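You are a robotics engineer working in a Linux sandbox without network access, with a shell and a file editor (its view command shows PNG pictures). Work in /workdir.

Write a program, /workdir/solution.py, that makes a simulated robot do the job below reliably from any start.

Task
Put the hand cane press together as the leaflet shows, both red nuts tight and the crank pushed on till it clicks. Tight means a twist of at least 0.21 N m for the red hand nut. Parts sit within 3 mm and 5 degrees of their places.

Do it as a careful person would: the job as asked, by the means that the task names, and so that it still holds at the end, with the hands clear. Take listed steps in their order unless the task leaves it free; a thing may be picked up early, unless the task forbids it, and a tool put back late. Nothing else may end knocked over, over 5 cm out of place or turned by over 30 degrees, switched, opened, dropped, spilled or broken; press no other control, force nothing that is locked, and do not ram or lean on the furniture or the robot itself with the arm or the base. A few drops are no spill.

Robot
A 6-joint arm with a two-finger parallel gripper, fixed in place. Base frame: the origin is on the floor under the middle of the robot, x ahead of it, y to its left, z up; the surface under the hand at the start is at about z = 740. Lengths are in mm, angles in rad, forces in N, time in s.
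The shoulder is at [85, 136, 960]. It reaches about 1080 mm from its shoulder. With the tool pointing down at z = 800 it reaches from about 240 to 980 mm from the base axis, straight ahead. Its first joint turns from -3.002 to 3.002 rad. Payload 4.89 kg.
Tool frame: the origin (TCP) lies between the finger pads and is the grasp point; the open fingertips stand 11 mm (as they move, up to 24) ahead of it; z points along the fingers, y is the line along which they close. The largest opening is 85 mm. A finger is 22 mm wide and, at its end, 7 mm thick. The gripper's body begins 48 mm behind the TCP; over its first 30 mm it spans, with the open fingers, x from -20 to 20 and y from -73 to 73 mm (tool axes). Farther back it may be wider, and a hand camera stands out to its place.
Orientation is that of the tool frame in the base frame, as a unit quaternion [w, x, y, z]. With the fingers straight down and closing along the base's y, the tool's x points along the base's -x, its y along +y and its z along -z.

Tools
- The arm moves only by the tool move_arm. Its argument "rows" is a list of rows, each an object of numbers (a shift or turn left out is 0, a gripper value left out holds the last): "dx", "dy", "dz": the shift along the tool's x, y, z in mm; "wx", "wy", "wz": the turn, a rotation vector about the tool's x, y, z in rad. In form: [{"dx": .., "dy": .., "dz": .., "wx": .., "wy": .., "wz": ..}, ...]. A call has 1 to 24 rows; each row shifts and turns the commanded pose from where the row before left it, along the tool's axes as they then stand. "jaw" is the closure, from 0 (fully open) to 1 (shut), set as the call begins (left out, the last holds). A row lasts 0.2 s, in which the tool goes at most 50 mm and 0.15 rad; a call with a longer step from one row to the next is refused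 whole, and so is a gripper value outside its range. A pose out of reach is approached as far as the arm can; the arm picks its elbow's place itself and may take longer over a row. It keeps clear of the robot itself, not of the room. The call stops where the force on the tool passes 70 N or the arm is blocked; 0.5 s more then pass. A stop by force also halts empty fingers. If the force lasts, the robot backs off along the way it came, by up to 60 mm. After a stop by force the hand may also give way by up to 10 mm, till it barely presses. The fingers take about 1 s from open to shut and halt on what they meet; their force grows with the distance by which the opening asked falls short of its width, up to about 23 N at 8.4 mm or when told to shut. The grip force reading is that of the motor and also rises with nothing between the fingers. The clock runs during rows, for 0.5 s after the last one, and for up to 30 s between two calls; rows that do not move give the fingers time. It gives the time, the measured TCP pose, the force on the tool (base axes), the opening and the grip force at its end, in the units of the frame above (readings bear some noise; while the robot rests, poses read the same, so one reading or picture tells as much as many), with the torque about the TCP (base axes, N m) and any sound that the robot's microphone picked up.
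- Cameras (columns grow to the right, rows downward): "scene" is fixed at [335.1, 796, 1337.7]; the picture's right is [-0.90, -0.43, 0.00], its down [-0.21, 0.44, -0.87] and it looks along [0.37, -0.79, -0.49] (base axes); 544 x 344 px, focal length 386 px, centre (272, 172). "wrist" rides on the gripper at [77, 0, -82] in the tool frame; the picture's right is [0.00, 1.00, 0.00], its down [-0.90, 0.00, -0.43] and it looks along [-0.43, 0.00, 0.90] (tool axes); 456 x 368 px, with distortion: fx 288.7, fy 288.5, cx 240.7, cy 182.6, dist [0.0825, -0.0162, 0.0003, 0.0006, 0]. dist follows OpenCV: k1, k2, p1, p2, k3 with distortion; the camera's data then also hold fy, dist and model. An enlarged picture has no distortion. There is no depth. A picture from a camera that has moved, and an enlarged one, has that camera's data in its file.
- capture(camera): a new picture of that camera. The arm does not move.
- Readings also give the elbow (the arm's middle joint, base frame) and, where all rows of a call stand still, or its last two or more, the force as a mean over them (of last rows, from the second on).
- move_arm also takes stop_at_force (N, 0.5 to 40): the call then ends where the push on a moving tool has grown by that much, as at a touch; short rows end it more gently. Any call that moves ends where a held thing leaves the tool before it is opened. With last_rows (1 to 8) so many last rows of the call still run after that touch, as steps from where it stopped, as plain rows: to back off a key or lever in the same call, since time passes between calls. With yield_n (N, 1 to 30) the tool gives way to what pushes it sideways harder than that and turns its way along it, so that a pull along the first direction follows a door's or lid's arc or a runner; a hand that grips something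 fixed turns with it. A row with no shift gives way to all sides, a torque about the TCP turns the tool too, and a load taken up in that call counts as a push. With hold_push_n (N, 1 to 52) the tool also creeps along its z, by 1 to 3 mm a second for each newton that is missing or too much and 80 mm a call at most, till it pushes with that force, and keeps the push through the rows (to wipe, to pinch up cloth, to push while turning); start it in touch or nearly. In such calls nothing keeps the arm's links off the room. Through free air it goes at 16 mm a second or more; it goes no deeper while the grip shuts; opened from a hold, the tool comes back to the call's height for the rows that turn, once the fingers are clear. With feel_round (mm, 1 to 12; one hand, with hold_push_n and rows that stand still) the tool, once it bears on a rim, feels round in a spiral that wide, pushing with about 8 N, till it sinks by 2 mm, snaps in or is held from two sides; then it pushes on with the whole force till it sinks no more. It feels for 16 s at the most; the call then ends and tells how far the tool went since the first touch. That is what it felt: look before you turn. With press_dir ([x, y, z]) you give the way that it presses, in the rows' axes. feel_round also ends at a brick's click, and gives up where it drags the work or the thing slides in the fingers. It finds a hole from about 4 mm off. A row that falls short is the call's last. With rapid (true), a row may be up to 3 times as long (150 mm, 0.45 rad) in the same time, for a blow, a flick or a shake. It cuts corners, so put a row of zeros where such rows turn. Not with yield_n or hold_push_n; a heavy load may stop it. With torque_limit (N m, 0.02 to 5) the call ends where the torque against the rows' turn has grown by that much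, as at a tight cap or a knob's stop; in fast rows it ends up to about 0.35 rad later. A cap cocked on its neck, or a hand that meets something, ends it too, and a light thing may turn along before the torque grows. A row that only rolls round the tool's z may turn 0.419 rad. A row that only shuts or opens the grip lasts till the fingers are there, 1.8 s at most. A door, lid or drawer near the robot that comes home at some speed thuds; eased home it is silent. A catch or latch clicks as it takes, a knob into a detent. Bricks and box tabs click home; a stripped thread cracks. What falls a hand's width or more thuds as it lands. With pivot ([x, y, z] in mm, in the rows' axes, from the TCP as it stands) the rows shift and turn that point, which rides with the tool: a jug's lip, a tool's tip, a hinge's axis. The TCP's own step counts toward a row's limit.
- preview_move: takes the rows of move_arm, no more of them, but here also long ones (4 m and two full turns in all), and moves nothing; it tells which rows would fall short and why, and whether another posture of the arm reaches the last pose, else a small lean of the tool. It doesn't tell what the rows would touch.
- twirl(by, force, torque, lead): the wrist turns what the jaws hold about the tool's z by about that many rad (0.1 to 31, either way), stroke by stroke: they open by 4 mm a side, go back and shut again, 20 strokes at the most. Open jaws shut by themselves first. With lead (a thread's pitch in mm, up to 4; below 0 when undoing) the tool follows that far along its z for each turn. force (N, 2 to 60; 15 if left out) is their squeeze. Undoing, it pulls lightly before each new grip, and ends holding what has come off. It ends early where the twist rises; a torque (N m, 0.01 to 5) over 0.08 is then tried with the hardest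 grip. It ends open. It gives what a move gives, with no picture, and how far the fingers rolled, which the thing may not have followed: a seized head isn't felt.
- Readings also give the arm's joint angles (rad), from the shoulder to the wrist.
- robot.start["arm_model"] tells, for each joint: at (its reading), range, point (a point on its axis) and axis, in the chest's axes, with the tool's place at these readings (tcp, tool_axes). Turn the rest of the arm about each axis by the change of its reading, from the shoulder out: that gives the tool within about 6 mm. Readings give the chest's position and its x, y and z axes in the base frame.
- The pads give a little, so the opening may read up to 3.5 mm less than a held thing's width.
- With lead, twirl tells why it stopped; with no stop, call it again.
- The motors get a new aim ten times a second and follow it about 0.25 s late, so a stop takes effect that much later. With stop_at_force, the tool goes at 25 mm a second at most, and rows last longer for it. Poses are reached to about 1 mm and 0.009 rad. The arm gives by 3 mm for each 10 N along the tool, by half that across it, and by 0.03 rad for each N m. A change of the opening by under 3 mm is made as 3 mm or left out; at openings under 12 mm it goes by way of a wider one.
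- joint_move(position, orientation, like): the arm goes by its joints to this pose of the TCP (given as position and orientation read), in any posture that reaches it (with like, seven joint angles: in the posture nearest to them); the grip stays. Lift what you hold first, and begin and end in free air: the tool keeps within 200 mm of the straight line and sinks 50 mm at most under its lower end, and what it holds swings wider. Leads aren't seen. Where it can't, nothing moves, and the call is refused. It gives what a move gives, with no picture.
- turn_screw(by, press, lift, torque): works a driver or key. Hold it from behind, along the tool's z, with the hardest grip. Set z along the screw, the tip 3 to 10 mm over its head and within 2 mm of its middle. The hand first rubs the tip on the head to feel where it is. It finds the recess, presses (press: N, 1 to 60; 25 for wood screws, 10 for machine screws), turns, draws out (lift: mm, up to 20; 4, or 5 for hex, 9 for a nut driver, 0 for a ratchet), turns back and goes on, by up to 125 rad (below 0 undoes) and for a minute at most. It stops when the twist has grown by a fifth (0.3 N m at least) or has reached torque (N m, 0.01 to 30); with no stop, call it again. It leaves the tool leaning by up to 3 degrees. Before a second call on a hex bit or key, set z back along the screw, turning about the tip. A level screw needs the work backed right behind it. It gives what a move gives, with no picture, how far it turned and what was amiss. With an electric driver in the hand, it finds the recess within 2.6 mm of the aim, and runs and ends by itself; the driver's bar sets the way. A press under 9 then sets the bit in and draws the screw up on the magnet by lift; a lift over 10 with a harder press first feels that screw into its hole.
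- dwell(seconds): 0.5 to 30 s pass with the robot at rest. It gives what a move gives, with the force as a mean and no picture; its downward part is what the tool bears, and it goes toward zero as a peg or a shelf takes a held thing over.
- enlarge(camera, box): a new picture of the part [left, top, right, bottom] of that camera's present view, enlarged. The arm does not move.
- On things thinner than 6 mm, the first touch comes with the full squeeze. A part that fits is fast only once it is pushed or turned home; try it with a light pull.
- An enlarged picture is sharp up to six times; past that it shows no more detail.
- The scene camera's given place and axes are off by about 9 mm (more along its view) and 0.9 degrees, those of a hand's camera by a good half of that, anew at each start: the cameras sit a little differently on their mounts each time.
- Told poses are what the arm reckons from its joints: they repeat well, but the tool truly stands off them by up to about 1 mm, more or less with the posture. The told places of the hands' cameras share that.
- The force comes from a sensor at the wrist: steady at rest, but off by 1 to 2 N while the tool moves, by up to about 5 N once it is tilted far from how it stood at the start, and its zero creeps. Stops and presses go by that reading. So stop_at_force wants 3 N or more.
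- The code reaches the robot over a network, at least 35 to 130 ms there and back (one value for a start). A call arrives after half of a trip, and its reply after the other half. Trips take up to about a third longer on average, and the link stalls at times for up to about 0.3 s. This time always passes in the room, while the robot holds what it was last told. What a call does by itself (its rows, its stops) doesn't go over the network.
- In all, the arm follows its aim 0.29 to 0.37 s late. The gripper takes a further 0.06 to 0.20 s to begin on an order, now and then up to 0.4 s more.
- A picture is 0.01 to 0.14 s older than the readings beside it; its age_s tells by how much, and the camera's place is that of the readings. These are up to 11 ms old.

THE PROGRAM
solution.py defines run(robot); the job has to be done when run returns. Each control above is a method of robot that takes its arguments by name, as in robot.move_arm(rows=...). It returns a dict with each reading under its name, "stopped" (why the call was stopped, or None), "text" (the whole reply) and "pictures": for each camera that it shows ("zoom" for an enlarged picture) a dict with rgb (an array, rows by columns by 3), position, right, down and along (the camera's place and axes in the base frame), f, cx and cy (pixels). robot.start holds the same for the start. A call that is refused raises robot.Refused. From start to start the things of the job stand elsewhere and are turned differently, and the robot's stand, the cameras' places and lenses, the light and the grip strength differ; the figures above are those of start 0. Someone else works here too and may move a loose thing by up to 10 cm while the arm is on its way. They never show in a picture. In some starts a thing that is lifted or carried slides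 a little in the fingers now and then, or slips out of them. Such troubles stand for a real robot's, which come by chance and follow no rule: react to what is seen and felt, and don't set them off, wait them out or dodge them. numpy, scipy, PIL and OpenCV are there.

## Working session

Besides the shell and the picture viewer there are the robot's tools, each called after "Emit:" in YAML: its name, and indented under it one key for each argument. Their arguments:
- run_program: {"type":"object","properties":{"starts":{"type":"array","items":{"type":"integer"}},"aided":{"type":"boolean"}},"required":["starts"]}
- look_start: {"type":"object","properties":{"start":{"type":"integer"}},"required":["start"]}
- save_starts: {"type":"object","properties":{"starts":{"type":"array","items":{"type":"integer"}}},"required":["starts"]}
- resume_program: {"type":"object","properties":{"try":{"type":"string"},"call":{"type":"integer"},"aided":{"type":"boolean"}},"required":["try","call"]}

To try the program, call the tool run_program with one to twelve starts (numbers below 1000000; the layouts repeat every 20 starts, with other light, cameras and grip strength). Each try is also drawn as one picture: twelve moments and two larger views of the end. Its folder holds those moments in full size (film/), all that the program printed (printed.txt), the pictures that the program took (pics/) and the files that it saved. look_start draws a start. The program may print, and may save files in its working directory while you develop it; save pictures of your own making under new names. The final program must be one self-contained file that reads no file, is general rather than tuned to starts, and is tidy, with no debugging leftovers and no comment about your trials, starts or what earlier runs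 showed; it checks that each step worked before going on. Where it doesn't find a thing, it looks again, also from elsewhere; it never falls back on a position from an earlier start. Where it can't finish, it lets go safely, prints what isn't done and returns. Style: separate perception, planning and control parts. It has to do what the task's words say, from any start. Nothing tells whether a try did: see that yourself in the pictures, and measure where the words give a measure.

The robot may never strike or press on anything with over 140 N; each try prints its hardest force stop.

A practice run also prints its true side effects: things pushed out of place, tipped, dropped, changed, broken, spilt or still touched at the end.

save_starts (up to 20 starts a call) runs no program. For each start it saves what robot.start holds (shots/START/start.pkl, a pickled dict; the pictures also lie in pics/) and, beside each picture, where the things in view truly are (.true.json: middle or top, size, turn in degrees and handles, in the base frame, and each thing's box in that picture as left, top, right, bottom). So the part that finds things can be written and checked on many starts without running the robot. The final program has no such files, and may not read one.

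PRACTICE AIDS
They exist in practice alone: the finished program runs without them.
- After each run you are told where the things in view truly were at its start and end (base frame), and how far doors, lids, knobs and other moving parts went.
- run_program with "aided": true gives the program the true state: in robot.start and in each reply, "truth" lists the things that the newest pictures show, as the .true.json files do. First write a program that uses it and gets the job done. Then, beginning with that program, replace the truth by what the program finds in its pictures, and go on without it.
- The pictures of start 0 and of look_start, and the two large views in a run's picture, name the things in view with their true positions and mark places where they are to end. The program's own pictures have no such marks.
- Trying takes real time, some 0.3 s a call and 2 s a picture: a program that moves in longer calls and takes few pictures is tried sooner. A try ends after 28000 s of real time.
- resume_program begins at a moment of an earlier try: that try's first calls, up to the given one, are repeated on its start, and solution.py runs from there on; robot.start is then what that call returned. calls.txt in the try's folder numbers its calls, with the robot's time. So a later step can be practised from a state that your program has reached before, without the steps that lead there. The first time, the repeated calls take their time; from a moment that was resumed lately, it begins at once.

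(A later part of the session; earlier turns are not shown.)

```bash
cd /workdir && cat src/50_control.py src/60_scout.py
```

```text
# ======================================================================================
# CONTROL.  Moves, touches, the grip and the cameras.
# ======================================================================================

ROWS_PER_CALL = 24


class Trouble(Exception):
    """Something didn't go as planned; the step may be tried again."""


def row_between(start, end):
    return dict(zip(("dx", "dy", "dz", "wx", "wy", "wz"), map(float, six_of(inverse(start) @ end))))


def eased(leg, pace):
    """Poses along a leg, a row apart, that start and end gently."""
    for count in itertools.count(1):
        steps = np.minimum(pace, 8.0 * np.minimum(np.arange(1, count + 1), np.arange(count, 0, -1)) - 4)
        if steps.sum() >= leg.length:
            return [leg.at(share) for share in np.cumsum(steps) / steps.sum()]


class Arm:
    def __init__(self, robot):
        self.robot = robot
        self.heard_click = False    # since the fingers last shut or opened
        self.note(robot.start)

    def note(self, reply):
        w, x, y, z = reply["orientation"]
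        self.tool = pose(reply["position"], Rotation.from_quat([x, y, z, w]).as_matrix())
        self.opening = float(np.clip(reply["gripper_width"], 0, FULL_OPENING))
        self.force = np.array(reply["contact_force"], float)
        self.reply = reply
        sounds = " ".join(line for line in reply.get("text", "").splitlines() if line.startswith("heard"))
        self.heard_click |= "snap" in sounds or "click" in sounds
        return reply

    def follow(self, tools, rest=0, **options):
        """Goes through the poses, a row each, and rests for some rows; tells why it stopped early."""
        rows = [*map(row_between, [self.tool, *tools], tools), *[{}] * rest]
        for first in range(0, len(rows), ROWS_PER_CALL):
            stopped = self.note(self.robot.move_arm(rows=rows[first:first + ROWS_PER_CALL], **options))["stopped"]
            if stopped:
                return stopped
        return None

    def go(self, *corners, pace=40.0):
        """Moves through free air along straight legs."""
        tools = [tool for leg in map(Leg, (self.tool, *corners), corners) for tool in eased(leg, pace)]
        stopped = self.follow(tools, rest=2)
        if stopped:
            raise Trouble(f"a move was {stopped}")

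    def settle(self, target, way, within=0.4):
        """Comes exactly to a pose, last moving against `way`; the joints ignore very small steps."""
        if effort(self.tool, target) > 15:
            self.go(pose(way * 6) @ target, pace=12)
        for _ in range(4):
            distance, angle = gap(self.tool, target)
            if distance < within and angle < 0.015 * within:
                return
            self.follow([pose(way * back) @ target for back in (6, 6, 3, 0)], rest=2)

    def feel(self, target, force, gentle=(0.0, 0.0)):
        """Moves straight to a pose, slowly over its first and last mm; True if a touch stopped it."""
        leg = Leg(self.tool, target)
        length = max(leg.length, 1.0)
        marks = [*np.arange(1.5, gentle[0], 1.5), *np.arange(gentle[0] + 20, length - gentle[1], 20),
                 *(length - np.arange(0, gentle[1] + 0.1, 1.5))]
        shares = sorted(mark / length for mark in marks if 0 < mark <= length)
        return bool(self.follow([leg.at(share) for share in shares], stop_at_force=force))

    def press(self, way, force, **options):
        """Pushes along a direction with a force, for a few seconds."""
        self.follow([], rest=12, hold_push_n=force, press_dir=(way @ self.tool[:3, :3]).tolist(), **options)

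    def feel_round(self, way):
        self.press(way, 10, feel_round=3)

    def twirl(self, torque, pitch):
        """Screws down what is between the fingers; gives their turn and the twist that ended it."""
        reply = self.note(self.robot.twirl(by=31, force=15, torque=torque, lead=pitch))
        why = reply["stopped"] or ""
        slipped = re.search(r"at about ([\d.]+) N m", why)
        return reply["fingers rolled"], torque if "rose to the torque" in why else float(slipped[1]) if slipped else 0.0

    def rest(self):
        self.note(self.robot.dwell(seconds=1.5))

    def set_opening(self, opening):
        if opening < FULL_OPENING or self.opening < FULL_OPENING - 2:
            self.follow([], rest=1, jaw=float(np.clip(1 - opening / FULL_OPENING, 0, 1)))
        self.heard_click = False

    def holds(self, width):
        """Whether the shut fingers are on something of this width."""
        return max(1.8, width - 3.5) < self.opening < width + 4


class Eyes:
    def __init__(self, robot, arm):
        self.robot, self.arm = robot, arm
        self.lens = robot.start["pictures"]["wrist"]
        self.mount = Mount(inverse(arm.tool) @ camera_of(self.lens))

    def scene(self):
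        return Picture(self.robot.capture(camera="scene")["pictures"]["scene"])

    def close_up(self, points):
        """An enlarged picture of the hand's camera that takes in these points."""
        local = carry(inverse(self.arm.tool @ self.mount.seat @ self.mount.error), points)
        flat = local[:, :2] / np.maximum(local[:, 2:], 20.0)
        size = np.array(self.lens["rgb"].shape[1::-1])
        flat *= 1 + self.lens["dist"][0] * np.minimum(1, np.sum(flat ** 2, 1, keepdims=True))
        pixels = np.clip(flat * self.lens["f"] + (self.lens["cx"], self.lens["cy"]), 0, size)
        half = size / 2 * np.clip(np.max(np.ptp(pixels, axis=0) / size), 1 / 6, 1)
        centre = np.clip((pixels.min(0) + pixels.max(0)) / 2, half, size - half)
        box = [int(round(edge)) for edge in (*(centre - half), *(centre + half))]
        data = self.robot.enlarge(camera="wrist", box=box)["pictures"]["zoom"]
        return Picture(data, self.mount, self.arm.opening)


# ======================================================================================
# FINDING THINGS.  What is known about the table, and where to look to know more.
# ======================================================================================

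TALLEST = 290.0                 # nothing on the table is taken to be higher, till it has been looked over
WORK_AREA = (380.0, 560.0)      # how far from the press parts are looked for, in its x and y
FRAME_PATCH = 29000.0           # mm^2 of green, as the fixed camera sees the frame


def log(*words):
    pass


def square(centre, half):
    return np.array([(centre[0] + a * half, centre[1] + b * half, centre[2]) for a in SIDES for b in SIDES])


def surroundings(body, margin):
    corners = carry(body.pose, body.shape.corners)
    return np.vstack([corners + margin * way for way in (X, -X, Y, -Y)])


def within_reach(place):
    """Whether a place lies ahead of the robot, and near enough to be worked at."""
    return place[0] > 250 and np.linalg.norm(place - SHOULDER) < 1100


class Bench:
    """What is known about the table."""

    def __init__(self):
        self.frame = None
        self.fixtures = []      # the leaflet, the cradle and the stand
        self.loose = []
        self.fitted = []
        self.spots = []         # where a part may be put down
        self.wood = WOOD
        self.floor = TABLE_Z + TALLEST

    def bodies(self, but=None):
        return [body for body in (self.frame, *self.fixtures, *self.fitted, *self.loose) if body and body is not but]

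    def screens(self, but=None):
        return [body for body in self.bodies(but) if isinstance(body, Part)]

    def room(self, but=None):
        return Room(self.bodies(but), self.floor)

    def has_room_for(self, part):
        return self.lacking(part.kind) or any(part.support > other.support for other in self.loose_of(part.kind))

    def add(self, part):
        """Notes a loose part; of too many of a kind, the least likely is dropped."""
        self.loose.append(part)
        if part.kind.seat and abs(part.pose[2, 3] - TABLE_Z - part.kind.rests[0][2, 3]) < 3:
            self.fixtures.append(Body(part.kind.seat, part.pose))
        if self.lacking(part.kind) < 0:
            self.loose.remove(min(self.loose_of(part.kind), key=lambda other: other.support))

    def loose_of(self, kind):
        return [part for part in self.loose if part.kind is kind]

    def lacking(self, kind):
        return sum(step.kind is kind for step in STEPS) - sum(part.kind is kind for part in self.loose + self.fitted)

    def missing(self):
        return [kind for kind in KINDS if self.lacking(kind)]

    def accounts_for(self, patch):
        """Whether a patch of colour is on something known, or too far off to matter."""
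        point, eye = patch.place(0), patch.picture.camera[:3, 3]
        if (np.abs(carry(inverse(self.frame.pose), point)[:2]) > WORK_AREA).any():
            return True
        rays = np.vstack([point, square(point, 7)])
        return any(body.hides(rays, eye).any() for body in (*self.screens(), *patch.picture.screens))


class Pilot:
    """Takes the hand about the table, clear of all that is known."""

    def __init__(self, robot):
        self.arm = Arm(robot)
        self.eyes = Eyes(robot, self.arm)
        self.bench = Bench()

    def travel(self, tool, load=None):
        corners = self.bench.room().route(self.arm.tool, tool, self.arm.opening, load)
        if corners is None:
            raise Trouble("there is no safe way for the hand")
        self.arm.go(*corners)

    def rise(self, by):
        self.arm.go(raised(self.arm.tool, self.arm.tool[2, 3] + by), pace=15)

    def look(self, points, distance, side=None, slant=0.0):
        """Brings the hand's camera to where it sees the points and takes their picture."""
        target, room = (points.min(0) + points.max(0)) / 2, self.bench.room()
        for further in (0, 50, 100, 200):
            for tool in viewpoints(room, self.eyes.mount.seat, self.arm.tool, target, distance + further,
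                                   side, slant, self.bench.screens()):
                corners = room.route(self.arm.tool, tool, self.arm.opening)
                if corners:
                    self.arm.go(*corners)
                    self.arm.set_opening(FULL_OPENING)
                    return self.eyes.close_up(points)
        raise Trouble("the camera can't be brought to look there")

    def views(self, shots):
        """The pictures of those shots, given as the arguments of `look`, that can be taken."""
        for shot in shots:
            with suppress(Trouble):
                yield self.look(*shot)


class Scout:
    """Finds the press, the leaflet and the parts, and keeps track of them."""

    def __init__(self, pilot):
        self.pilot, self.bench = pilot, pilot.bench

    def survey(self):
        bench, mount = self.bench, self.pilot.eyes.mount
        frame, first = self.find_frame()
        views = [first, *self.look_round(frame, 380, ((1.7, 0.3), (0.5, 0.45), (-0.5, 0.45), (-1.7, 0.3)))]
        frame = calibrate(frame, views, mount)
        bench.frame = max((frame.at(frame.pose @ twin) for twin in FRAME.twins),
                          key=lambda frame: feature_support(RAILS, frame, views))
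        pictures = list(self.scan())
        bench.wood = wood_colour(pictures)
        bench.fixtures.append(self.find_leaflet(pictures))
        bench.floor = TABLE_Z + LOOSE_HEIGHT
        views += self.look_round(frame, 240, ((-2.1, 0.0), (-1.0, 0.1), (0.0, 0.0), (1.0, 0.1), (2.1, 0.0)))
        bench.frame = calibrate(bench.frame, views, mount)
        log("frame", bench.frame.pose[:3, 3], np.degrees(bearing_of(bench.frame.pose[:3, 0])), bench.frame.support,
            six_of(mount.error) * (1, 1, 1, 1e3, 1e3, 1e3))
        self.find_parts(pictures, KINDS)
        self.hunt()
        bench.spots = free_spots(bench.frame.pose, [bench.frame, *bench.loose])
        bench.floor = TABLE_Z

    def find_frame(self):
        """Looks where the fixed camera shows green of the frame's size on wood, and failing that all over."""
        greens = sorted((patch for patch in patches(self.pilot.eyes.scene(), "green") if patch.area > 5000),
                        key=lambda patch: abs(np.log(patch.area / FRAME_PATCH)) - patch.on_wood)
        places = [place for place in (patch.place(50) for patch in greens) if within_reach(place)]
        places += [carry(spin(Z, angle), (700, 0, TABLE_Z)) for angle in (0, 0.45, -0.45)]
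        for picture in self.pilot.views((square(place, 200), 450) for place in places):
            for patch in patches(picture, "green")[:2]:
                if patch.area > 5000 and within_reach(place := patch.place(50)):
                    for closer in self.pilot.views([(square(place, 140), 400)]):
                        frame = seek(FRAME, SAME, place, [closer], 60)
                        if frame.support > 0.45:
                            return frame, closer
        raise Trouble("the press's frame is nowhere to be seen")

    def look_round(self, frame, distance, views):
        back = bearing_of(SHOULDER - frame.middle)
        return list(self.pilot.views((surroundings(frame, 15), distance, back + side, slant) for side, slant in views))

    def scan(self, side=None):
        """Pictures of the whole work area."""
        cells = [(-140, y) for y in (-405, -135, 135, 405)] + [(140, y) for y in (405, 135, -135, -405)]
        return self.pilot.views((square(carry(self.bench.frame.pose, (x, y, 20)), 150), 480, side) for x, y in cells)

    def find_leaflet(self, pictures):
        """Looks where the pictures show a large pale sheet, and failing that all round the press."""
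        bench = self.bench
        sheets = sorted((patch for picture in pictures for patch in patches(picture, "pale", bench.wood)
                         if patch.area > 17000 and not bench.accounts_for(patch)), key=lambda patch: -patch.area)[:3]
        places = [patch.place(60) for patch in sheets]
        places += [carry(bench.frame.pose @ spin(Z, angle), (330, 0, 60)) for angle in (0, 0.8, -0.8, np.pi)]
        for place in places:
            views = list(dict.fromkeys(patch.picture for patch in sheets))
            sides = None, bearing_of(bench.frame.middle - place)
            for picture in self.pilot.views((square(place, 300), 600, side) for side in sides):
                views.append(picture)
                leaflet = seek(LEAFLET, SAME, place, views, 230, [bench.frame])
                log("leaflet", leaflet.middle, leaflet.support)
                if leaflet.support > 0.5:
                    return leaflet
        raise Trouble("the leaflet, which the arm has to keep clear of, is nowhere to be seen")

    def find_parts(self, pictures, kinds):
        """Takes a closer look at each patch of colour that may be a part of these kinds."""
        bench = self.bench
        leads = [patch for picture in pictures for colour in dict.fromkeys(kind.colour for kind in kinds)
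                 for patch in patches(picture, colour, bench.wood) if patch.on_wood > 0.55 and kinds_for(patch, kinds)]
        tried = []
        for patch in sorted(leads, key=lambda patch: -patch.area):
            place = patch.place(30)
            if not bench.accounts_for(patch) and all(np.linalg.norm(place - old) > 15 for old in tried):
                tried.append(place)
                size = max(kind.shape.radius for kind in kinds_for(patch, kinds))
                for picture in self.pilot.views([(square(place, 30 + size), 350)]):
                    fits = recognise(patch, kinds, picture, bench.wood, bench.screens())
                    part = next(filter(bench.has_room_for, fits), None)
                    log("lead", patch.colour, round(patch.area), place, part and part.kind.name)
                    if part:
                        bench.add(part)

    def hunt(self, near=None):
        """Looks for the parts that are missing: near a place, round the press, and then everywhere."""
        bench = self.bench
        back = bearing_of(SHOULDER - bench.frame.middle)
        ring = [carry(bench.frame.pose @ spin(Z, angle), (150, 0, 20)) for angle in np.arange(6) * np.pi / 3]
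        shots = [(square((*near[:2], TABLE_Z), 170), 450, side)
                 for side in (None, back + 2, back - 2) if near is not None]
        shots += [(square(place, 110), 380, bearing_of(place - bench.frame.middle)) for place in ring]
        pictures = itertools.chain(self.pilot.views(shots), self.scan(back + 2), self.scan(back - 2))
        while bench.missing() and (picture := next(pictures, None)):
            log("hunt", [kind.name for kind in bench.missing()])
            self.find_parts([picture], bench.missing())

    def check_on(self, place):
        """Whether the parts round a place lie where they were last seen; one that doesn't is looked for."""
        bench = self.bench
        picture = self.pilot.look(square(place, 125), 380)
        for part in [part for part in bench.loose if picture.shows(part) > 0.8]:
            screens = bench.screens(but=part)
            if share_unhidden(part, picture, screens) > 0.6:
                seen = align(part, [picture], screens)
                if seen.support < 0.33:
                    log("gone", part.kind.name, seen.support)
                    bench.loose.remove(part)
                    self.hunt(part.middle)
                    return False
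                part.pose = seen.pose
        return True
```

```bash
cd /workdir && python3 dev/dig.py 020 | cut -c1-220 | head -150
```

```text
## 020_start112 446 1337.7 s move_arm
## 020_start113 456 1355.4 s move_arm
## 020_start116 479 1342.7 s move_arm
   jusiev 111 STOP stopped in row 6: the held thing left the tool; the commanded pose is now the measured one
   jusiev 111 TROUBLE a move was stopped in row 6: the held thing left the tool; the commanded pose is now the measured one
   jusiev 112 LOST juice sieve [818.1 434.7 909.1]
   jusiev 131 load 0.78 [0.1 0.1 5.6 | -2.9 0.1 -0.3]
   feguar 319 load 0.89 [-0.6 -0.6 2.1 | -0.3 -0.0 0.2]
   feguar 322 load 0.92 [-0.6 -0.6 2.2 | -0.3 -0.0 0.2]
   tobrid 344 TROUBLE the fingers didn't shut on the top bridge
   tobrid 347 gone top bridge 0.12
   tobrid 364 load 0.55 [-0.2 0.1 4.8 | 0.3 0.1 0.0]
   hunts 2
## 020_start117 454 1340.0 s move_arm
   hunts 9
## 020_start126 497 1452.0 s move_arm
   loroll 156 in [-0.1 0.3 1.8 | -0.1 -0.3 -0.0] [0.3 -0.6 -4.8] (0.09 0.03 -0.01)
   shroll 224 STOP stopped in row 5: the held thing left the tool; the commanded pose is now the measured one
   shroll 224 TROUBLE a move was stopped in row 5: the held thing left the tool; the commanded pose is now the measured one
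   shroll 225 LOST short-shaft roller [741.4 262.0 892.8]
   shroll 234 seen 0.33 [-0.7 0.3 -0.0 | 0.0 -0.0 0.2]
   shroll 234 TROUBLE the short-shaft roller isn't where it was
   hacran 453 STOP stopped in row 7: the held thing left the tool; the commanded pose is now the measured one
   hacran 453 TROUBLE a move was stopped in row 7: the held thing left the tool; the commanded pose is now the measured one
   hacran 454 LOST hand crank [922.2 -151.1 804.3]
   hunts 6
## 020_start131 709 1684.9 s move_arm
   brbear 207 detour to [481.2 605.6 739.7]
   brbear 221 down [0.3 -0.3 -0.7 | -0.3 -0.1 -0.4]
   renut 419 STOP stopped in row 6: the arm was blocked (upper arm on something outside); the commanded pose is now the measured one
   renut 419 touch on the way down [5.5 2.7 -22.5 | 0.4 0.7 -0.2]
   renut 420 TROUBLE the fingers met something at the red hand nut
   renut 429 STOP stopped in row 1: the held thing left the tool; the commanded pose is now the measured one
   renut 431 TROUBLE the fingers didn't shut on the red hand nut
   renut 434 gone red hand nut 0.10
   renut 543 TROUBLE the red hand nut is nowhere to be seen
   renut 598 TROUBLE the red hand nut is nowhere to be seen
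   renut 653 TROUBLE the red hand nut is nowhere to be seen
   renut 708 TROUBLE the red hand nut is nowhere to be seen
   hunts 134
```

```bash
cd /workdir && cat src/30_perception.py
```

```text
# ======================================================================================
# PERCEPTION.  Colours say where to search; the models' edges say what is there, and where.
# ======================================================================================

ON_TABLE = (5.0, 5.0, 0.3, 0.002, 0.002, 0.1)     # spreads of a pose: three shifts, three turns
FREE = (4.0, 4.0, 4.0, 0.06, 0.06, 0.06)
WOOD = np.array([0.23, -0.25])                    # the chroma of bare wood in white light
MOUNT_SPREAD = (6.0, 6.0, 6.0, 0.01, 0.01, 0.01)


def camera_of(data):
    axes = np.stack([data["right"], data["down"], data["along"]], 1)
    return pose(data["position"], Rotation.from_matrix(axes).as_matrix())


@dataclass
class Mount:
    """How a camera is told to sit on the tool, and what is wrong with that."""
    seat: np.ndarray
    error: np.ndarray = field(default_factory=SAME.copy)


class Picture:
    def __init__(self, data, mount=None, opening=None):
        self.rgb = np.asarray(data["rgb"], np.float32)
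        self.size = np.array(self.rgb.shape[1::-1])
        self.focal, self.centre = data["f"], np.array([data["cx"], data["cy"]]) - 0.5
        self.told = camera_of(data)
        self.mount = mount or Mount(SAME)
        self.tool = self.told @ inverse(self.mount.seat)
        self.screens = [hand_at(self.tool, opening)] if mount else []
        self._flows = {}

    @property
    def camera(self):
        return self.told @ self.mount.error

    @cached_property
    def soft(self):
        return cv2.GaussianBlur(np.sqrt(self.rgb * 255), (0, 0), 0.8)

    @cached_property
    def slopes(self):
        return [cv2.Sobel(self.soft, cv2.CV_32F, *order, scale=1 / 8) for order in ((1, 0), (0, 1))]

    @cached_property
    def grain(self):
        """The slope of brightness that mere noise has in this picture."""
        return max(0.7, float(np.percentile(np.linalg.norm(np.dstack(self.slopes), axis=2), 35)))

    @cached_property
    def chroma(self):
        """log(red / green) and log(blue / green), which light and shade leave alone."""
        logs = np.log(cv2.GaussianBlur(self.rgb, (0, 0), 1.0) + 8)
        return logs[..., [0, 2]] - logs[..., [1]]

    def flow(self, blur):
        """The edges' normals with their angles doubled: of length 1 at a clear edge, 0 at none."""
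        blur = max(1, round(blur))
        if blur not in self._flows:
            u, v = self.slopes
            tensor = np.dstack([(u * u - v * v).sum(2), (2 * u * v).sum(2), (u * u + v * v).sum(2)])
            tensor = cv2.GaussianBlur(tensor, (0, 0), blur)
            self._flows[blur] = tensor[..., :2] / (tensor[..., 2:] + (2.5 * self.grain) ** 2 + 25 / blur)
        return self._flows[blur]

    def project(self, points):
        local = carry(inverse(self.camera), points)
        return local[..., :2] / np.maximum(local[..., 2:], 1.0) * self.focal + self.centre

    def pixels_per_mm(self, point):
        return self.focal / max(carry(inverse(self.camera), point)[2], 1.0)

    def contains(self, pixels, margin=4.0):
        return ((pixels > margin) & (pixels < self.size - 1 - margin)).all(-1)

    def shows(self, body):
        return self.contains(self.project(carry(body.pose, body.shape.corners))).mean()

    def on_level(self, pixel, height):
        """Where the ray through a pixel meets a level plane; None if it doesn't."""
        ray = self.camera[:3, :3] @ np.r_[(pixel - self.centre) / self.focal, 1]
        return self.camera[:3, 3] + ray * (height - self.camera[2, 3]) / ray[2] if ray[2] < -0.1 else None

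    def edges(self, body, spacing, screens=()):
        """The body's edge points that aren't hidden, their pixels and the edges' normals there."""
        eye = self.camera[:3, 3]
        points, directions = body.shape.edges_from(carry(inverse(body.pose), eye), spacing)
        points = carry(body.pose, points)
        pixels = self.project(points)
        along = self.project(points + directions @ body.pose[:3, :3].T) - pixels
        keep = np.linalg.norm(along, axis=1) > 0.3 * self.pixels_per_mm(body.middle)
        for screen in (*self.screens, *screens):
            keep[keep] = ~screen.hides(points[keep], eye)
        return points[keep], pixels[keep], unit(along[keep]) @ np.array([[0.0, 1.0], [-1.0, 0.0]])

    def nearest_edges(self, pixels, normals, reach):
        """How far along each normal the picture has an edge, and how clear that is (0 to 1)."""
        ticks = np.arange(-int(2.5 * reach) - 3, int(2.5 * reach) + 4.0)
        line = pixels[:, None] + ticks[:, None] * normals[:, None]
        sideways = normals[:, None, ::-1] * (1, -1)
        strips = [cv2.remap(self.soft, (line + k * sideways).astype(np.float32), None, cv2.INTER_LINEAR,
                            borderMode=cv2.BORDER_REPLICATE) for k in range(-2, 3)]
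        profile = sum(strips) / 5
        slope = np.linalg.norm(profile[:, 2:] - profile[:, :-2], axis=2) / 2
        askew = np.linalg.norm(strips[4] + strips[3] - strips[1] - strips[0], axis=2)[:, 2:-2] / 6
        before, peak, after = slope[:, :-2], slope[:, 1:-1], slope[:, 2:]
        real = (peak >= before) & (peak > after) & (peak > 1.5 * self.grain) & (askew < 0.4 * peak)
        offsets = ticks[2:-2] + np.where(real, (before - after) / np.minimum(before - 2 * peak + after, -1e-6) / 2, 0)
        clarity = np.where(real, peak / (peak + 7), 0)
        chosen = np.arange(len(pixels)), np.argmax(clarity * np.exp(-0.5 * (offsets / (1.5 * reach)) ** 2), 1)
        return offsets[chosen], clarity[chosen]


@dataclass
class Matches:
    """Edge points of a model that are paired with edges in a picture."""
    points: np.ndarray
    across: np.ndarray      # the way in space in which a point crosses its edge in the picture
    misses: np.ndarray      # how far off that way the picture's edge lies, in mm
    clarity: np.ndarray
    reach: np.ndarray       # the miss that is still to be expected, in mm

    @staticmethod
    def join(parts):
        return Matches(*map(np.concatenate, zip(*(vars(part).values() for part in parts))))

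    def effect(self, axes):
        """How a small motion, given in `axes`, carries each point across its edge."""
        return np.hstack([self.across @ axes[:3, :3],
                          np.cross(self.points - axes[:3, 3], self.across) @ axes[:3, :3]])

    def borne_out(self):
        return (self.clarity > 0) & (np.abs(self.misses) < self.reach)


def spacing_for(shape):
    return max(1.0, round(shape.radius / 30))


def match(body, picture, screens, reach=0.0):
    points, pixels, normals = picture.edges(body, spacing_for(body.shape), screens)
    inside = picture.contains(pixels)
    points, pixels, normals = points[inside], pixels[inside], normals[inside]
    zoom = picture.pixels_per_mm(body.middle)
    reach = max(1.1, max(reach, 0.35) * zoom)
    offsets, clarity = picture.nearest_edges(pixels, normals, reach) if len(points) else np.zeros((2, 0))
    mm = carry(inverse(picture.camera), points)[:, 2] / picture.focal
    across = np.c_[normals, -np.sum(normals * (pixels - picture.centre), 1) / picture.focal]
    return Matches(points, across @ picture.camera[:3, :3].T, offsets * mm, clarity, reach * mm)


def solve(effect, matches, spread, so_far=0.0):
    """The change of some unknowns that best explains the misses, outliers aside."""
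    prior = 1 / np.square(spread)
    change = np.zeros(len(prior))
    for _ in range(6):
        left = (matches.misses - effect @ change) / (0.7 * matches.reach)
        weighted = effect.T * matches.clarity / (matches.reach * (1 + left ** 2)) ** 2
        change = np.linalg.solve(weighted @ effect + np.diag(prior), weighted @ matches.misses - prior * so_far)
    return change


def support_of(body, pictures, screens=()):
    """The share of the body's edges in view that the pictures bear out."""
    borne = np.concatenate([match(body, picture, screens).borne_out() for picture in pictures])
    return float(borne.sum() / (len(borne) + 5))


def share_unhidden(body, picture, screens):
    return len(match(body, picture, screens).points) / (len(match(body, picture, ()).points) + 1)


def merit_of(body, pictures, screens=()):
    """How much clear edge the pictures have where the body has; it ranks poses of the same body."""
    matches = Matches.join([match(body, picture, screens) for picture in pictures])
    return float(matches.clarity @ matches.borne_out())


def align(part, pictures, screens=(), spread=ON_TABLE, axes=None, reach=3.0, start=None):
    """The part, moved by what `spread` allows in `axes` till its edges lie on the pictures'."""
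    axes = pose(part.middle) if axes is None else axes
    moved = start or part
    motion = six_of(about(inverse(axes), moved.pose @ inverse(part.pose)))
    for share in (1.0, 0.6, 0.35, 0.2, 0.0, 0.0):
        matches = Matches.join([match(moved, picture, screens, reach * share) for picture in pictures])
        motion += solve(matches.effect(axes @ shift(*motion[:3])), matches, spread, motion)
        moved = part.at(about(axes, nudge(motion)) @ part.pose)
    moved.support = support_of(moved, pictures, screens)
    return moved


def search(part, pictures, reach, sweep, screens=(), spread=ON_TABLE, axes=None):
    """The best fit of a part that may be shifted across the z of `axes` and turned about it."""
    axes = pose(part.middle) if axes is None else axes
    step = max(1.2, part.shape.radius / 25)
    ticks = np.linspace(-reach, reach, 2 * int(np.ceil(reach / step)) + 1)
    angles = np.linspace(-sweep, sweep, 2 * int(np.ceil(sweep * part.shape.radius / step / 1.5)) + 1)
    shifts = np.stack(np.meshgrid(ticks, ticks, indexing="ij"), -1).reshape(-1, 2)
    scores = np.zeros((len(angles), len(shifts)))
    for picture in pictures:
        flow = picture.flow(0.5 * step * picture.pixels_per_mm(part.middle))
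        to_pixels = np.array([[picture.focal, 0, 0], [0, picture.focal, 0], [*picture.centre, 1]])
        moves = (shifts @ axes[:3, :2].T @ picture.camera[:3, :3] @ to_pixels).T.astype(np.float32)
        for row, angle in zip(scores, angles):
            turned = part.at(about(axes, spin(Z, angle)) @ part.pose)
            points, _, normals = picture.edges(turned, 3 * spacing_for(part.shape))
            if len(points):
                local = (carry(inverse(picture.camera), points) @ to_pixels).T.astype(np.float32)
                u, v, depth = (np.add.outer(move, start) for move, start in zip(moves, local))
                doubled = np.c_[normals[:, 0] ** 2 - normals[:, 1] ** 2, 2 * normals.prod(1)].astype(np.float32)
                row += cv2.remap(flow, u / depth, v / depth, cv2.INTER_NEAREST).reshape(len(row), -1) @ doubled.ravel()
    scores = scores.reshape(len(angles), len(ticks), len(ticks))
    peaks = np.argwhere((scores == maximum_filter(scores, 3)) & (scores >= min(0.8 * scores.max(), scores.max())))
    fits = []
    for angle, u, v in sorted(peaks, key=lambda peak: -scores[tuple(peak)])[:3]:
        moved = shift(ticks[u], ticks[v])
        start = part.at(about(axes, moved @ spin(Z, angles[angle])) @ part.pose)
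        fits.append(align(start, pictures, screens, spread, axes @ moved, step))
    return max(fits, key=lambda fit: merit_of(fit, pictures, screens))


def locate(part, pictures, screens, spread, axes, reach, sweep=0.0):
    """Where a part is that may have shifted or, less likely, turned; a bolder guess has to fit clearly better."""
    best = align(part, pictures, screens, spread, axes, 2.0)
    for angle in sorted({0.0, sweep}):
        wide = np.maximum(spread, (2.0, 3.0, 0, 0, 0, angle / 3))
        fit = align(part, pictures, screens, wide, axes, 1.0, search(part, pictures, reach, angle, screens, wide, axes))
        if merit_of(fit, pictures, screens) > (1.2 if angle else 1.08) * merit_of(best, pictures, screens):
            best = fit
    return best


def calibrate(frame, pictures, mount):
    """Corrects the camera's mount from views of the frame; gives the frame's place."""
    for reach in (16.0, 2.0):
        matches, effects = [], []
        for picture in pictures:
            seen = search(frame, [picture], reach, 0.03, spread=(*FREE[:3], 0.01, 0.01, 0.03))
            found = match(seen, picture, ())
            assumed = carry(frame.pose @ inverse(seen.pose), found.points)
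            found.clarity = found.clarity * found.borne_out()
            found.misses = found.misses + np.sum((found.points - assumed) * found.across, 1)
            found.reach = np.full(len(assumed), reach / 2)
            matches.append(found)
            effects.append(np.hstack([found.effect(frame.pose), -found.effect(picture.camera)]))
        change = solve(np.vstack(effects), Matches.join(matches), (20, 20, 0.3, 0.001, 0.001, 0.1, *MOUNT_SPREAD))
        frame = frame.at(frame.pose @ nudge(change[:6]))
        mount.error = mount.error @ nudge(change[6:])
    frame.support = support_of(frame, pictures)
    return frame


def feature_support(feature, part, pictures):
    """How well the pictures show a feature where it would be on the part."""
    return support_of(Body(feature, part.pose), pictures, [part])


def colour_mask(picture, colour, wood):
    redder, bluer = np.moveaxis(picture.chroma - wood, 2, 0)
    return {"green": (redder < -0.38) & (bluer < 0.2),
            "red": (redder > -0.02) & (redder + 2 * bluer > 0.42),
            "bronze": (bluer < -0.4) & (redder < 0.6),
            "pale": (redder < -0.13) & (redder > -0.38) & (bluer > 0.13),
            "wood": (abs(redder + 0.7 * bluer) < 0.12) & (abs(bluer) < 0.3)}[colour]


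@dataclass
class Patch:
    """A patch of one colour in a picture."""
    picture: Picture
    colour: str
    pixel: np.ndarray
    area: float         # in mm^2, were it on the table
    on_wood: float      # the share of wood round it

    def place(self, height):
        return self.picture.on_level(self.pixel, TABLE_Z + height)


def patches(picture, colour, wood=WOOD):
    """The patches of a colour, the largest first."""
    mask = cv2.morphologyEx(colour_mask(picture, colour, wood).astype(np.uint8), cv2.MORPH_CLOSE, np.ones((5, 5)))
    _, labels, stats, centres = cv2.connectedComponentsWithStats(mask)
    timber, found = colour_mask(picture, "wood", wood), []
    for label in np.flatnonzero(stats[:, cv2.CC_STAT_AREA] >= 15):
        point = picture.on_level(centres[label], TABLE_Z)
        if label and point is not None:
            ring = (cv2.dilate((labels == label).astype(np.uint8), np.ones((25, 25))) > 0) & (labels != label)
            area = stats[label, cv2.CC_STAT_AREA] / picture.pixels_per_mm(point) ** 2
            found.append(Patch(picture, colour, centres[label], area, timber[ring].sum() / (ring.sum() + 1)))
    return sorted(found, key=lambda patch: -patch.area)


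def seek(kind, rest, point, pictures, reach, screens=()):
    """The best fit of a kind that rests on the table somewhere near a point."""
    middle = carry(rest, kind.shape.middle)
    part = part_at(kind, shift(point[0] - middle[0], point[1] - middle[1], TABLE_Z) @ rest)
    return search(part, pictures, reach, np.pi / kind.folds if kind.folds else 0.0, screens)


def wood_colour(pictures):
    return np.median(np.vstack([picture.chroma[::4, ::4].reshape(-1, 2) for picture in pictures]), 0)


def wood_round(part, picture, wood):
    """The share of bare wood just outside the part's outline."""
    inside = np.zeros(picture.rgb.shape[:2], np.uint8)
    for _, _, corners in part.shape.solids:
        pixels = picture.project(carry(part.pose, corners)).round().astype(np.int32)
        cv2.fillConvexPoly(inside, cv2.convexHull(pixels), 1)
    away = cv2.distanceTransform(1 - inside, cv2.DIST_L2, 3) / picture.pixels_per_mm(part.middle)
    ring = (away > 3) & (away < 9)
    return colour_mask(picture, "wood", wood)[ring].sum() / (ring.sum() + 1)


def likeness(part, picture, wood):
    """How far a fit on the table is to be believed; only the crank's stub tells the rollers apart."""
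    if part.kind in (LONG_ROLLER, SHORT_ROLLER):
        if (feature_support(CRANK_STUB, part, [picture]) > 0.3) != (part.kind is LONG_ROLLER):
            return 0.0
    return part.support * wood_round(part, picture, wood) * picture.shows(part)


def kinds_for(patch, kinds):
    return [kind for kind in kinds if kind.colour == patch.colour and kind.patch[0] < patch.area < kind.patch[1]]


def recognise(patch, kinds, picture, wood, screens):
    """The parts that a patch of colour may belong to, by a picture from close by; the likeliest first."""
    fits = []
    for kind in kinds_for(patch, kinds):
        for rest in kind.rests:
            point = patch.place(0.8 * carry(rest, kind.shape.corners)[:, 2].max())
            fit = seek(kind, rest, point, [picture], 12 + 0.6 * kind.shape.radius, screens)
            fit = align(fit, [picture, patch.picture], screens, (5.0, 5.0, 1.0, *ON_TABLE[3:]), reach=2.0)
            fit.support = likeness(fit, picture, wood)
            fits.append(fit)
    log("fits", [(fit.kind.name.split()[-1][:4], fit.support) for fit in fits])
    return sorted((fit for fit in fits if fit.support > 0.33), key=lambda fit: -fit.support)
```

```bash
cd /workdir && cat src/40_planning.py; grep -n "^== red" -A60 runs/020_start131/log.txt | tail -75 | cut -c1-200 | head -90
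```

```text
# ======================================================================================
# PLANNING.  Reach, clearance, routes, viewpoints and grasps.
# ======================================================================================

DOWN = np.diag([-1.0, 1.0, -1.0])
SHOULDER = np.array([60.0, 0.0, 960.0])
UPPER_ARM, FOREARM, SIDE_OFFSET, WRIST_OFFSET, HAND_LENGTH = 425.0, 392.0, 134.0, 100.0, 242.0
LINK_RADIUS = 62.0
ROLL_LIMIT = 2.95
LOOSE_HEIGHT = 95.0     # the hand travels above whatever may have been put down unseen
SIGHT_LINE = unit([0.0, -0.27, 1.0])    # in the camera's axes: the middle of what the fingers leave free


class Posture:
    """How the arm stands, elbow up, with its tool at a pose."""

    def __init__(self, tool):
        along = tool[:3, 2]
        wrist = tool[:3, 3] - HAND_LENGTH * along
        out = wrist - SHOULDER
        self.heading = bearing_of(out) - np.arcsin(min(1.0, SIDE_OFFSET / np.hypot(*out[:2])))
        self.ahead = np.array([np.cos(self.heading), np.sin(self.heading), 0.0])
        left = np.cross(Z, self.ahead)
        link = unit(np.cross(along, left))
        self.roll = np.arctan2(along @ np.cross(tool[:3, 0], link), -link @ tool[:3, 0])
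        knuckle = wrist - WRIST_OFFSET * link
        span = knuckle - SIDE_OFFSET * left - SHOULDER
        self.stretch = length = float(np.linalg.norm(span))
        rise = np.arctan2(span[2], span @ self.ahead) + np.arccos(np.clip(
            (UPPER_ARM ** 2 + length ** 2 - FOREARM ** 2) / (2 * UPPER_ARM * length), -1, 1))
        elbow = SHOULDER + UPPER_ARM * (np.cos(rise) * self.ahead + np.sin(rise) * Z)
        self.links = np.vstack([np.linspace(elbow, SHOULDER + span, 9), knuckle, wrist])
        self.slack = min(UPPER_ARM + FOREARM - 6 - length, span @ self.ahead - 130,
                         100 * (ROLL_LIMIT - abs(self.roll)), 100 * (0.9 - abs(along @ left)))


def reachable(tool, slack=0.0):
    return Posture(tool).slack >= slack


def tool_down(position, yaw, lean=(0, 0, 0)):
    return pose(position, turn(lean) @ turn(yaw * Z) @ DOWN)


def lean_and_yaw(tool):
    lean = swing(-Z, tool[:3, 2])
    return lean, bearing_of(-turn(-lean) @ tool[:3, 0])


class Leg:
    """A straight move on which the hand turns the way that its wrist allows."""

    def __init__(self, start, end):
        (lean, yaw), (last_lean, last_yaw) = lean_and_yaw(start), lean_and_yaw(end)
        first, last = Posture(start), Posture(end)
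        by_joints = wrap(last.heading - first.heading) - (last.roll - first.roll)
        self.start = np.r_[start[:3, 3], yaw, lean]
        self.change = np.r_[end[:3, 3] - start[:3, 3], by_joints + wrap(last_yaw - yaw - by_joints), last_lean - lean]
        self.length = max(np.linalg.norm(self.change[:3]),
                          300 * (abs(self.change[3]) + np.linalg.norm(self.change[4:])))

    def at(self, share):
        now = self.start + share * self.change
        return tool_down(now[:3], now[3], now[4:])

    def samples(self, spacing):
        return [self.at(share) for share in np.linspace(0, 1, 2 + int(self.length / spacing))]


@dataclass
class Room:
    """What the arm has to keep clear of."""
    bodies: list
    floor: float = TABLE_Z

    def clearance(self, tool, opening, load=None, enough=30.0):
        """The least gap round the arm, its hand and the load, which is placed in the tool's axes."""
        moving = [hand_at(tool, opening), *([Body(load.shape, tool @ load.pose)] if load else [])]
        links = Posture(tool).links
        least = min(enough, links[:, 2].min() - LINK_RADIUS - self.floor,
                    *(one.lowest() - self.floor for one in moving))
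        for body in self.bodies:
            least = min(least, -body.depth(links).max() - LINK_RADIUS,
                        *(one.clearance(body, enough) for one in moving))
        return least

    def allows(self, tools, opening, load=None, margin=1.0):
        return (all(map(reachable, tools))
                and all(self.clearance(tool, opening, load, margin + 1) >= margin for tool in tools))

    def passes(self, leg, opening, load, margin, ends):
        """Whether a leg keeps a margin, which dwindles towards the ends of the whole way."""
        tools = leg.samples(20)[1:]
        return all(reachable(tool, -4) for tool in tools) and all(
            self.clearance(tool, opening, load, margin + 1) >= min(margin, *(0.2 * gap(tool, end)[0] - 1 for end in ends))
            for tool in tools)

    def route(self, start, end, opening, load=None):
        """The corners of a safe way between two poses, or None."""
        corners = self.way_over(start, end, opening, load)
        if corners is None and load:
            first, last = (self.in_the_open(tool, opening, load) for tool in (start, end))
            corners = self.way_over(first, last, opening, load)
            return corners and [first, *corners, end]
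        return corners

    def in_the_open(self, tool, opening, load):
        """The nearest pose beside this one from which the way up is free."""
        tightest = min(3.0, self.clearance(tool, opening, load)) - 2
        for distance, angle in ((0, 0), *itertools.product((25, 50, 80), np.arange(8) * np.pi / 4)):
            aside = pose(distance * turn(angle * Z) @ X) @ tool
            if (self.passes(Leg(aside, raised(aside, aside[2, 3] + 180)), opening, load, 8 if distance else tightest, [tool])
                    and self.passes(Leg(tool, aside), opening, load, tightest, [tool])):
                return aside
        return tool

    def way_over(self, start, end, opening, load):
        """The corners of the lowest safe way that goes up, across and down; or None."""
        aloft = Room(self.bodies, max(self.floor, TABLE_Z + LOOSE_HEIGHT))
        tightest = min(3.0, *(self.clearance(tool, opening, load) for tool in (start, end))) - 2
        top = max(start[2, 3], end[2, 3])
        for height in (TABLE_Z, *np.arange(top, max(top + 100, TABLE_Z + 500), 45)):
            first, last = (raised(tool, height) if tool[2, 3] < height else tool for tool in (start, end))
            if (aloft.passes(Leg(first, last), opening, load, 25, (start, end))
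                    and all(self.passes(Leg(*ends), opening, load, tightest, ends) for ends in ((start, first), (last, end)))):
                return [corner for corner in (first, last) if corner is not start and corner is not end] + [end]
        return None


def raised(tool, height):
    """The pose lifted to a height, and drawn in towards the shoulder as far as that needs."""
    lifted = shift(z=height - tool[2, 3]) @ tool
    for _ in range(30):
        posture = Posture(lifted)
        if posture.stretch < UPPER_ARM + FOREARM - 10:
            break
        lifted = pose(-8 * posture.ahead) @ lifted
    return lifted


def effort(start, end):
    return Leg(start, end).length


def viewpoints(room, seat, now, target, distance, side=None, slant=0.0, screens=()):
    """Tool poses from which the hand's camera has a target in plain view, the best first.

    `side` is the bearing of the camera from the target; `slant` leans the hand further that way.
    """
    outward = np.cross(unit((target - SHOULDER) * (1, 1, 0)), Z)
    choices = []
    for yaw, stretch in itertools.product(np.arange(12) * np.pi / 6, (0.0, 0.25, 0.5, 0.75)):
        backward = np.array([np.sin(yaw), -np.cos(yaw), 0.0])
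        tool = tool_down((0, 0, 0), yaw, stretch * outward + slant * backward)
        camera = tool @ seat
        tool = pose(target - carry(camera, distance * SIGHT_LINE)) @ tool
        if reachable(tool, 15):
            off_side = 0.0 if side is None else abs(wrap(yaw + np.pi - side))
            choices.append((effort(now, tool) + 1500 * stretch + 2500 * off_side, tool))
    for _, tool in sorted(choices, key=lambda choice: choice[0]):
        eye = (tool @ seat)[:3, 3]
        blocked = any(body.hides(target[None], eye)[0] and body.depth(target[None])[0] < -5 for body in screens)
        if not blocked and room.clearance(tool, FULL_OPENING) >= 25:
            yield tool


def open_side(part, press):
    """The bearing from which a part in the press shows best: its own side, or else the nearer open one."""
    offset = (part.middle - press[:3, 3]) * (1, 1, 0)
    return bearing_of(offset if np.linalg.norm(offset) > 20 else press[:3, 0] * np.sign(
        (SHOULDER - part.middle) @ press[:3, 0]))


APPROACH = 60.0     # the hand stops this far short of a grasp, to look
LIFT = 35.0
RELEASE = 6.0       # how much wider than the part the fingers open to let go
TILTS = np.radians([0, *(side * tilt for tilt in (5, 10, 16, 23, 30, 38, 46, 55) for side in SIDES)])


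@dataclass
class Grasp:
    hold: Hold
    grip: np.ndarray    # the tool in the part's axes, once it is held
    cost: float

    def tool_at(self, place):
        return place @ spin(Y, self.hold.rock) @ self.grip

    def way_out(self, place):
        return place[:3, :3] @ turn(self.hold.rock * Y) @ place[2, :3]


def backed_off(tool, distance):
    return tool @ shift(z=-distance)


def grasps_of(part):
    """All ways to take a part as it lies, the plainest first."""
    down = -part.pose[2, :3]
    grasps = []
    for hold, tilt, side, twin in itertools.product(part.kind.holds, TILTS, SIDES,
                                                    [SAME] if part.kind.folds else part.kind.twins[:6]):
        closing = side * turn(hold.roll * Y) @ twin[:3, hold.closing]
        if abs(closing @ down) < 0.4:
            along = turn(tilt * closing) @ unit(down - closing * (closing @ down))
            depth = hold.depth - min(2.0, 8 * abs(np.sin(tilt)))
            grip = pose(hold.centre + along * (depth - tip_reach(hold.width)),
                        np.stack([np.cross(closing, along), closing, along], 1))
            awkward = 4 * abs(hold.rock) + abs(hold.roll) + 0.005 * np.hypot(*(hold.centre - part.shape.middle)[:2])
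            grasps.append(Grasp(hold, grip, abs(tilt) + awkward + 0.3 * (hold.closing != part.kind.holds[0].closing)))
    return sorted(grasps, key=lambda grasp: grasp.cost)


def opening_for(room, part, grasp, margin=1.0):
    """How wide the fingers may come to a grasp; None if the hand can't come, shut and lift there."""
    tool, width = grasp.tool_at(part.pose), grasp.hold.width
    way_in = [backed_off(tool, distance) for distance in np.linspace(0, APPROACH, 5)]
    lifted = pose(LIFT * grasp.way_out(part.pose)) @ tool
    way_out = [tool, *(raised(lifted, lifted[2, 3] + up) for up in range(0, 151, 30))]
    if all(map(reachable, (*way_in, lifted))) and room.allows(way_out, width, margin=margin):
        way_in += [raised(way_in[-1], way_in[-1][2, 3] + up) for up in range(30, 121, 30)]
        for spare in (22, 14, 8):
            opening = min(FULL_OPENING, width + spare + 2 * abs(grasp.hold.rock) * grasp.hold.centre[2])
            if room.allows(way_in, opening, margin=max(margin, spare / 5)) and Room([part], 0).allows(way_in, opening):
                return opening
    return None


def lift_for(room, part, way):
    """How far a part can be lifted straight from its place."""
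    def leeway(distance):
        return min(part.at(pose(way * distance) @ part.pose).clearance(body, 4.0) for body in room.bodies)

    return next((distance for distance in (LIFT, 20.0) if leeway(distance) > leeway(0) - 1), 10.0)


def can_fit(room, step, goal, way, grasp, margin=0.5):
    """Whether the hand can bring a part to its place along `way`, let go and leave."""
    tools = [pose(way * distance) @ goal @ grasp.grip
             for distance in np.linspace(0, step.clear, 2 + int(step.clear / 20))]
    return all(reachable(tool, 4 * margin) for tool in tools) and room.allows(tools, grasp.hold.width + RELEASE, margin=margin)


def way_of(step, press):
    """The direction in which a part would come off the press."""
    return -press[:3, 1] if step.kind is CRANK else press[:3, 2]


def goals_of(step, press):
    """The poses in which the hand may bring a part home; the crank goes on with its arm level."""
    if step.kind is CRANK:
        return [press @ step.goal @ spin(Y, side * np.pi / 2) for side in (-1, 1)]
    return [press @ step.goal @ twin for twin in step.kind.twins]


def plan_fitting(room, part, step, press):
    """The grasp and the goal by which a part goes from where it lies into the press, or None."""
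    way = way_of(step, press)
    grasps = grasps_of(part)
    for grasp, margin in sorted(itertools.product(grasps, (4.0, 1.0)), key=lambda pair: pair[0].cost + 0.5 / pair[1]):
        start = grasp.tool_at(part.pose)
        if reachable(start) and opening_for(room, part, grasp, margin):
            for goal in sorted(goals_of(step, press), key=lambda goal: effort(start, goal @ grasp.grip)):
                if can_fit(room, step, goal, way, grasp):
                    return grasp, goal
    return None


def plan_detour(room, part, step, press, spots):
    """A grasp and a free place on the table from where the part can be fitted, or None."""
    takes = list(itertools.islice((grasp for grasp in grasps_of(part) if opening_for(room, part, grasp)), 12))
    heading = bearing_of(part.pose[:3, 0])
    for spot in sorted(spots, key=lambda spot: np.linalg.norm(spot - part.middle)) if takes else ():
        for yaw, rest in itertools.product(heading + np.radians([0, 45, -45, 90, -90, 135, -135, 180]), part.kind.rests):
            place = pose(spot) @ spin(Z, yaw) @ shift(*-carry(rest, part.shape.middle)[:2]) @ rest
            staged = part.at(place)
            if all(staged.clearance(body) > 15 for body in room.bodies):
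                grasp = next((grasp for grasp in takes if opening_for(room, staged, grasp)), None)
                onward = grasp and plan_fitting(room, staged, step, press)
                if onward and onward[0].cost < 0.45 and reachable(onward[0].tool_at(place), 12):
                    return grasp, place
    return None


def plan_swing(room, tool, held, hanging):
    """Tool poses that turn the held crank about its shaft towards hanging, as far as there is room."""
    side = np.sign(rotvec_of(hanging.pose[:3, :3].T @ held.pose[:3, :3])[1])
    tools = (about(hanging.pose, spin(Y, -side * angle)) @ tool for angle in np.arange(0.05, 0.81, 0.05))
    return list(itertools.takewhile(
        lambda tool: room.allows([tool, backed_off(tool, 25)], held.kind.holds[0].width + 10), tools))


def plan_push(room, crank, now):
    """The pose in which the edge of the shut fingertips touches the middle of the crank's hub."""
    way = crank.pose[:3, 1]
    for slope, side in itertools.product((0.8, 0.6, 1.0, 0.4, 0.25), SIDES):
        along = np.sin(slope) * way - np.cos(slope) * Z
        leading = np.cos(slope) * way + np.sin(slope) * Z
        tool = pose(carry(crank.pose, (0, -HUB_LENGTH, 0)) - tip_reach(0) * along - 10.5 * leading,
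                    np.stack([-side * leading, np.cross(along, -side * leading), along], 1))
        tools = [pose(way * distance) @ tool for distance in (-25, -10, 2)]
        if room.allows(tools, 0, margin=4) and room.route(now, tools[0], 0):
            return tool
    return None


def free_spots(press, parts):
    """Places within reach on that stretch of the table over which the parts were laid out."""
    middles = carry(inverse(press), [part.middle for part in parts])[:, :2]
    grid = itertools.product(*(np.arange(low + 20, high - 10, 25.0) for low, high in zip(middles.min(0), middles.max(0))))
    spots = (carry(press, (x, y, 0)) for x, y in grid)
    return [spot for spot in spots if 400 < np.hypot(*(spot - SHOULDER)[:2]) < 940]
```

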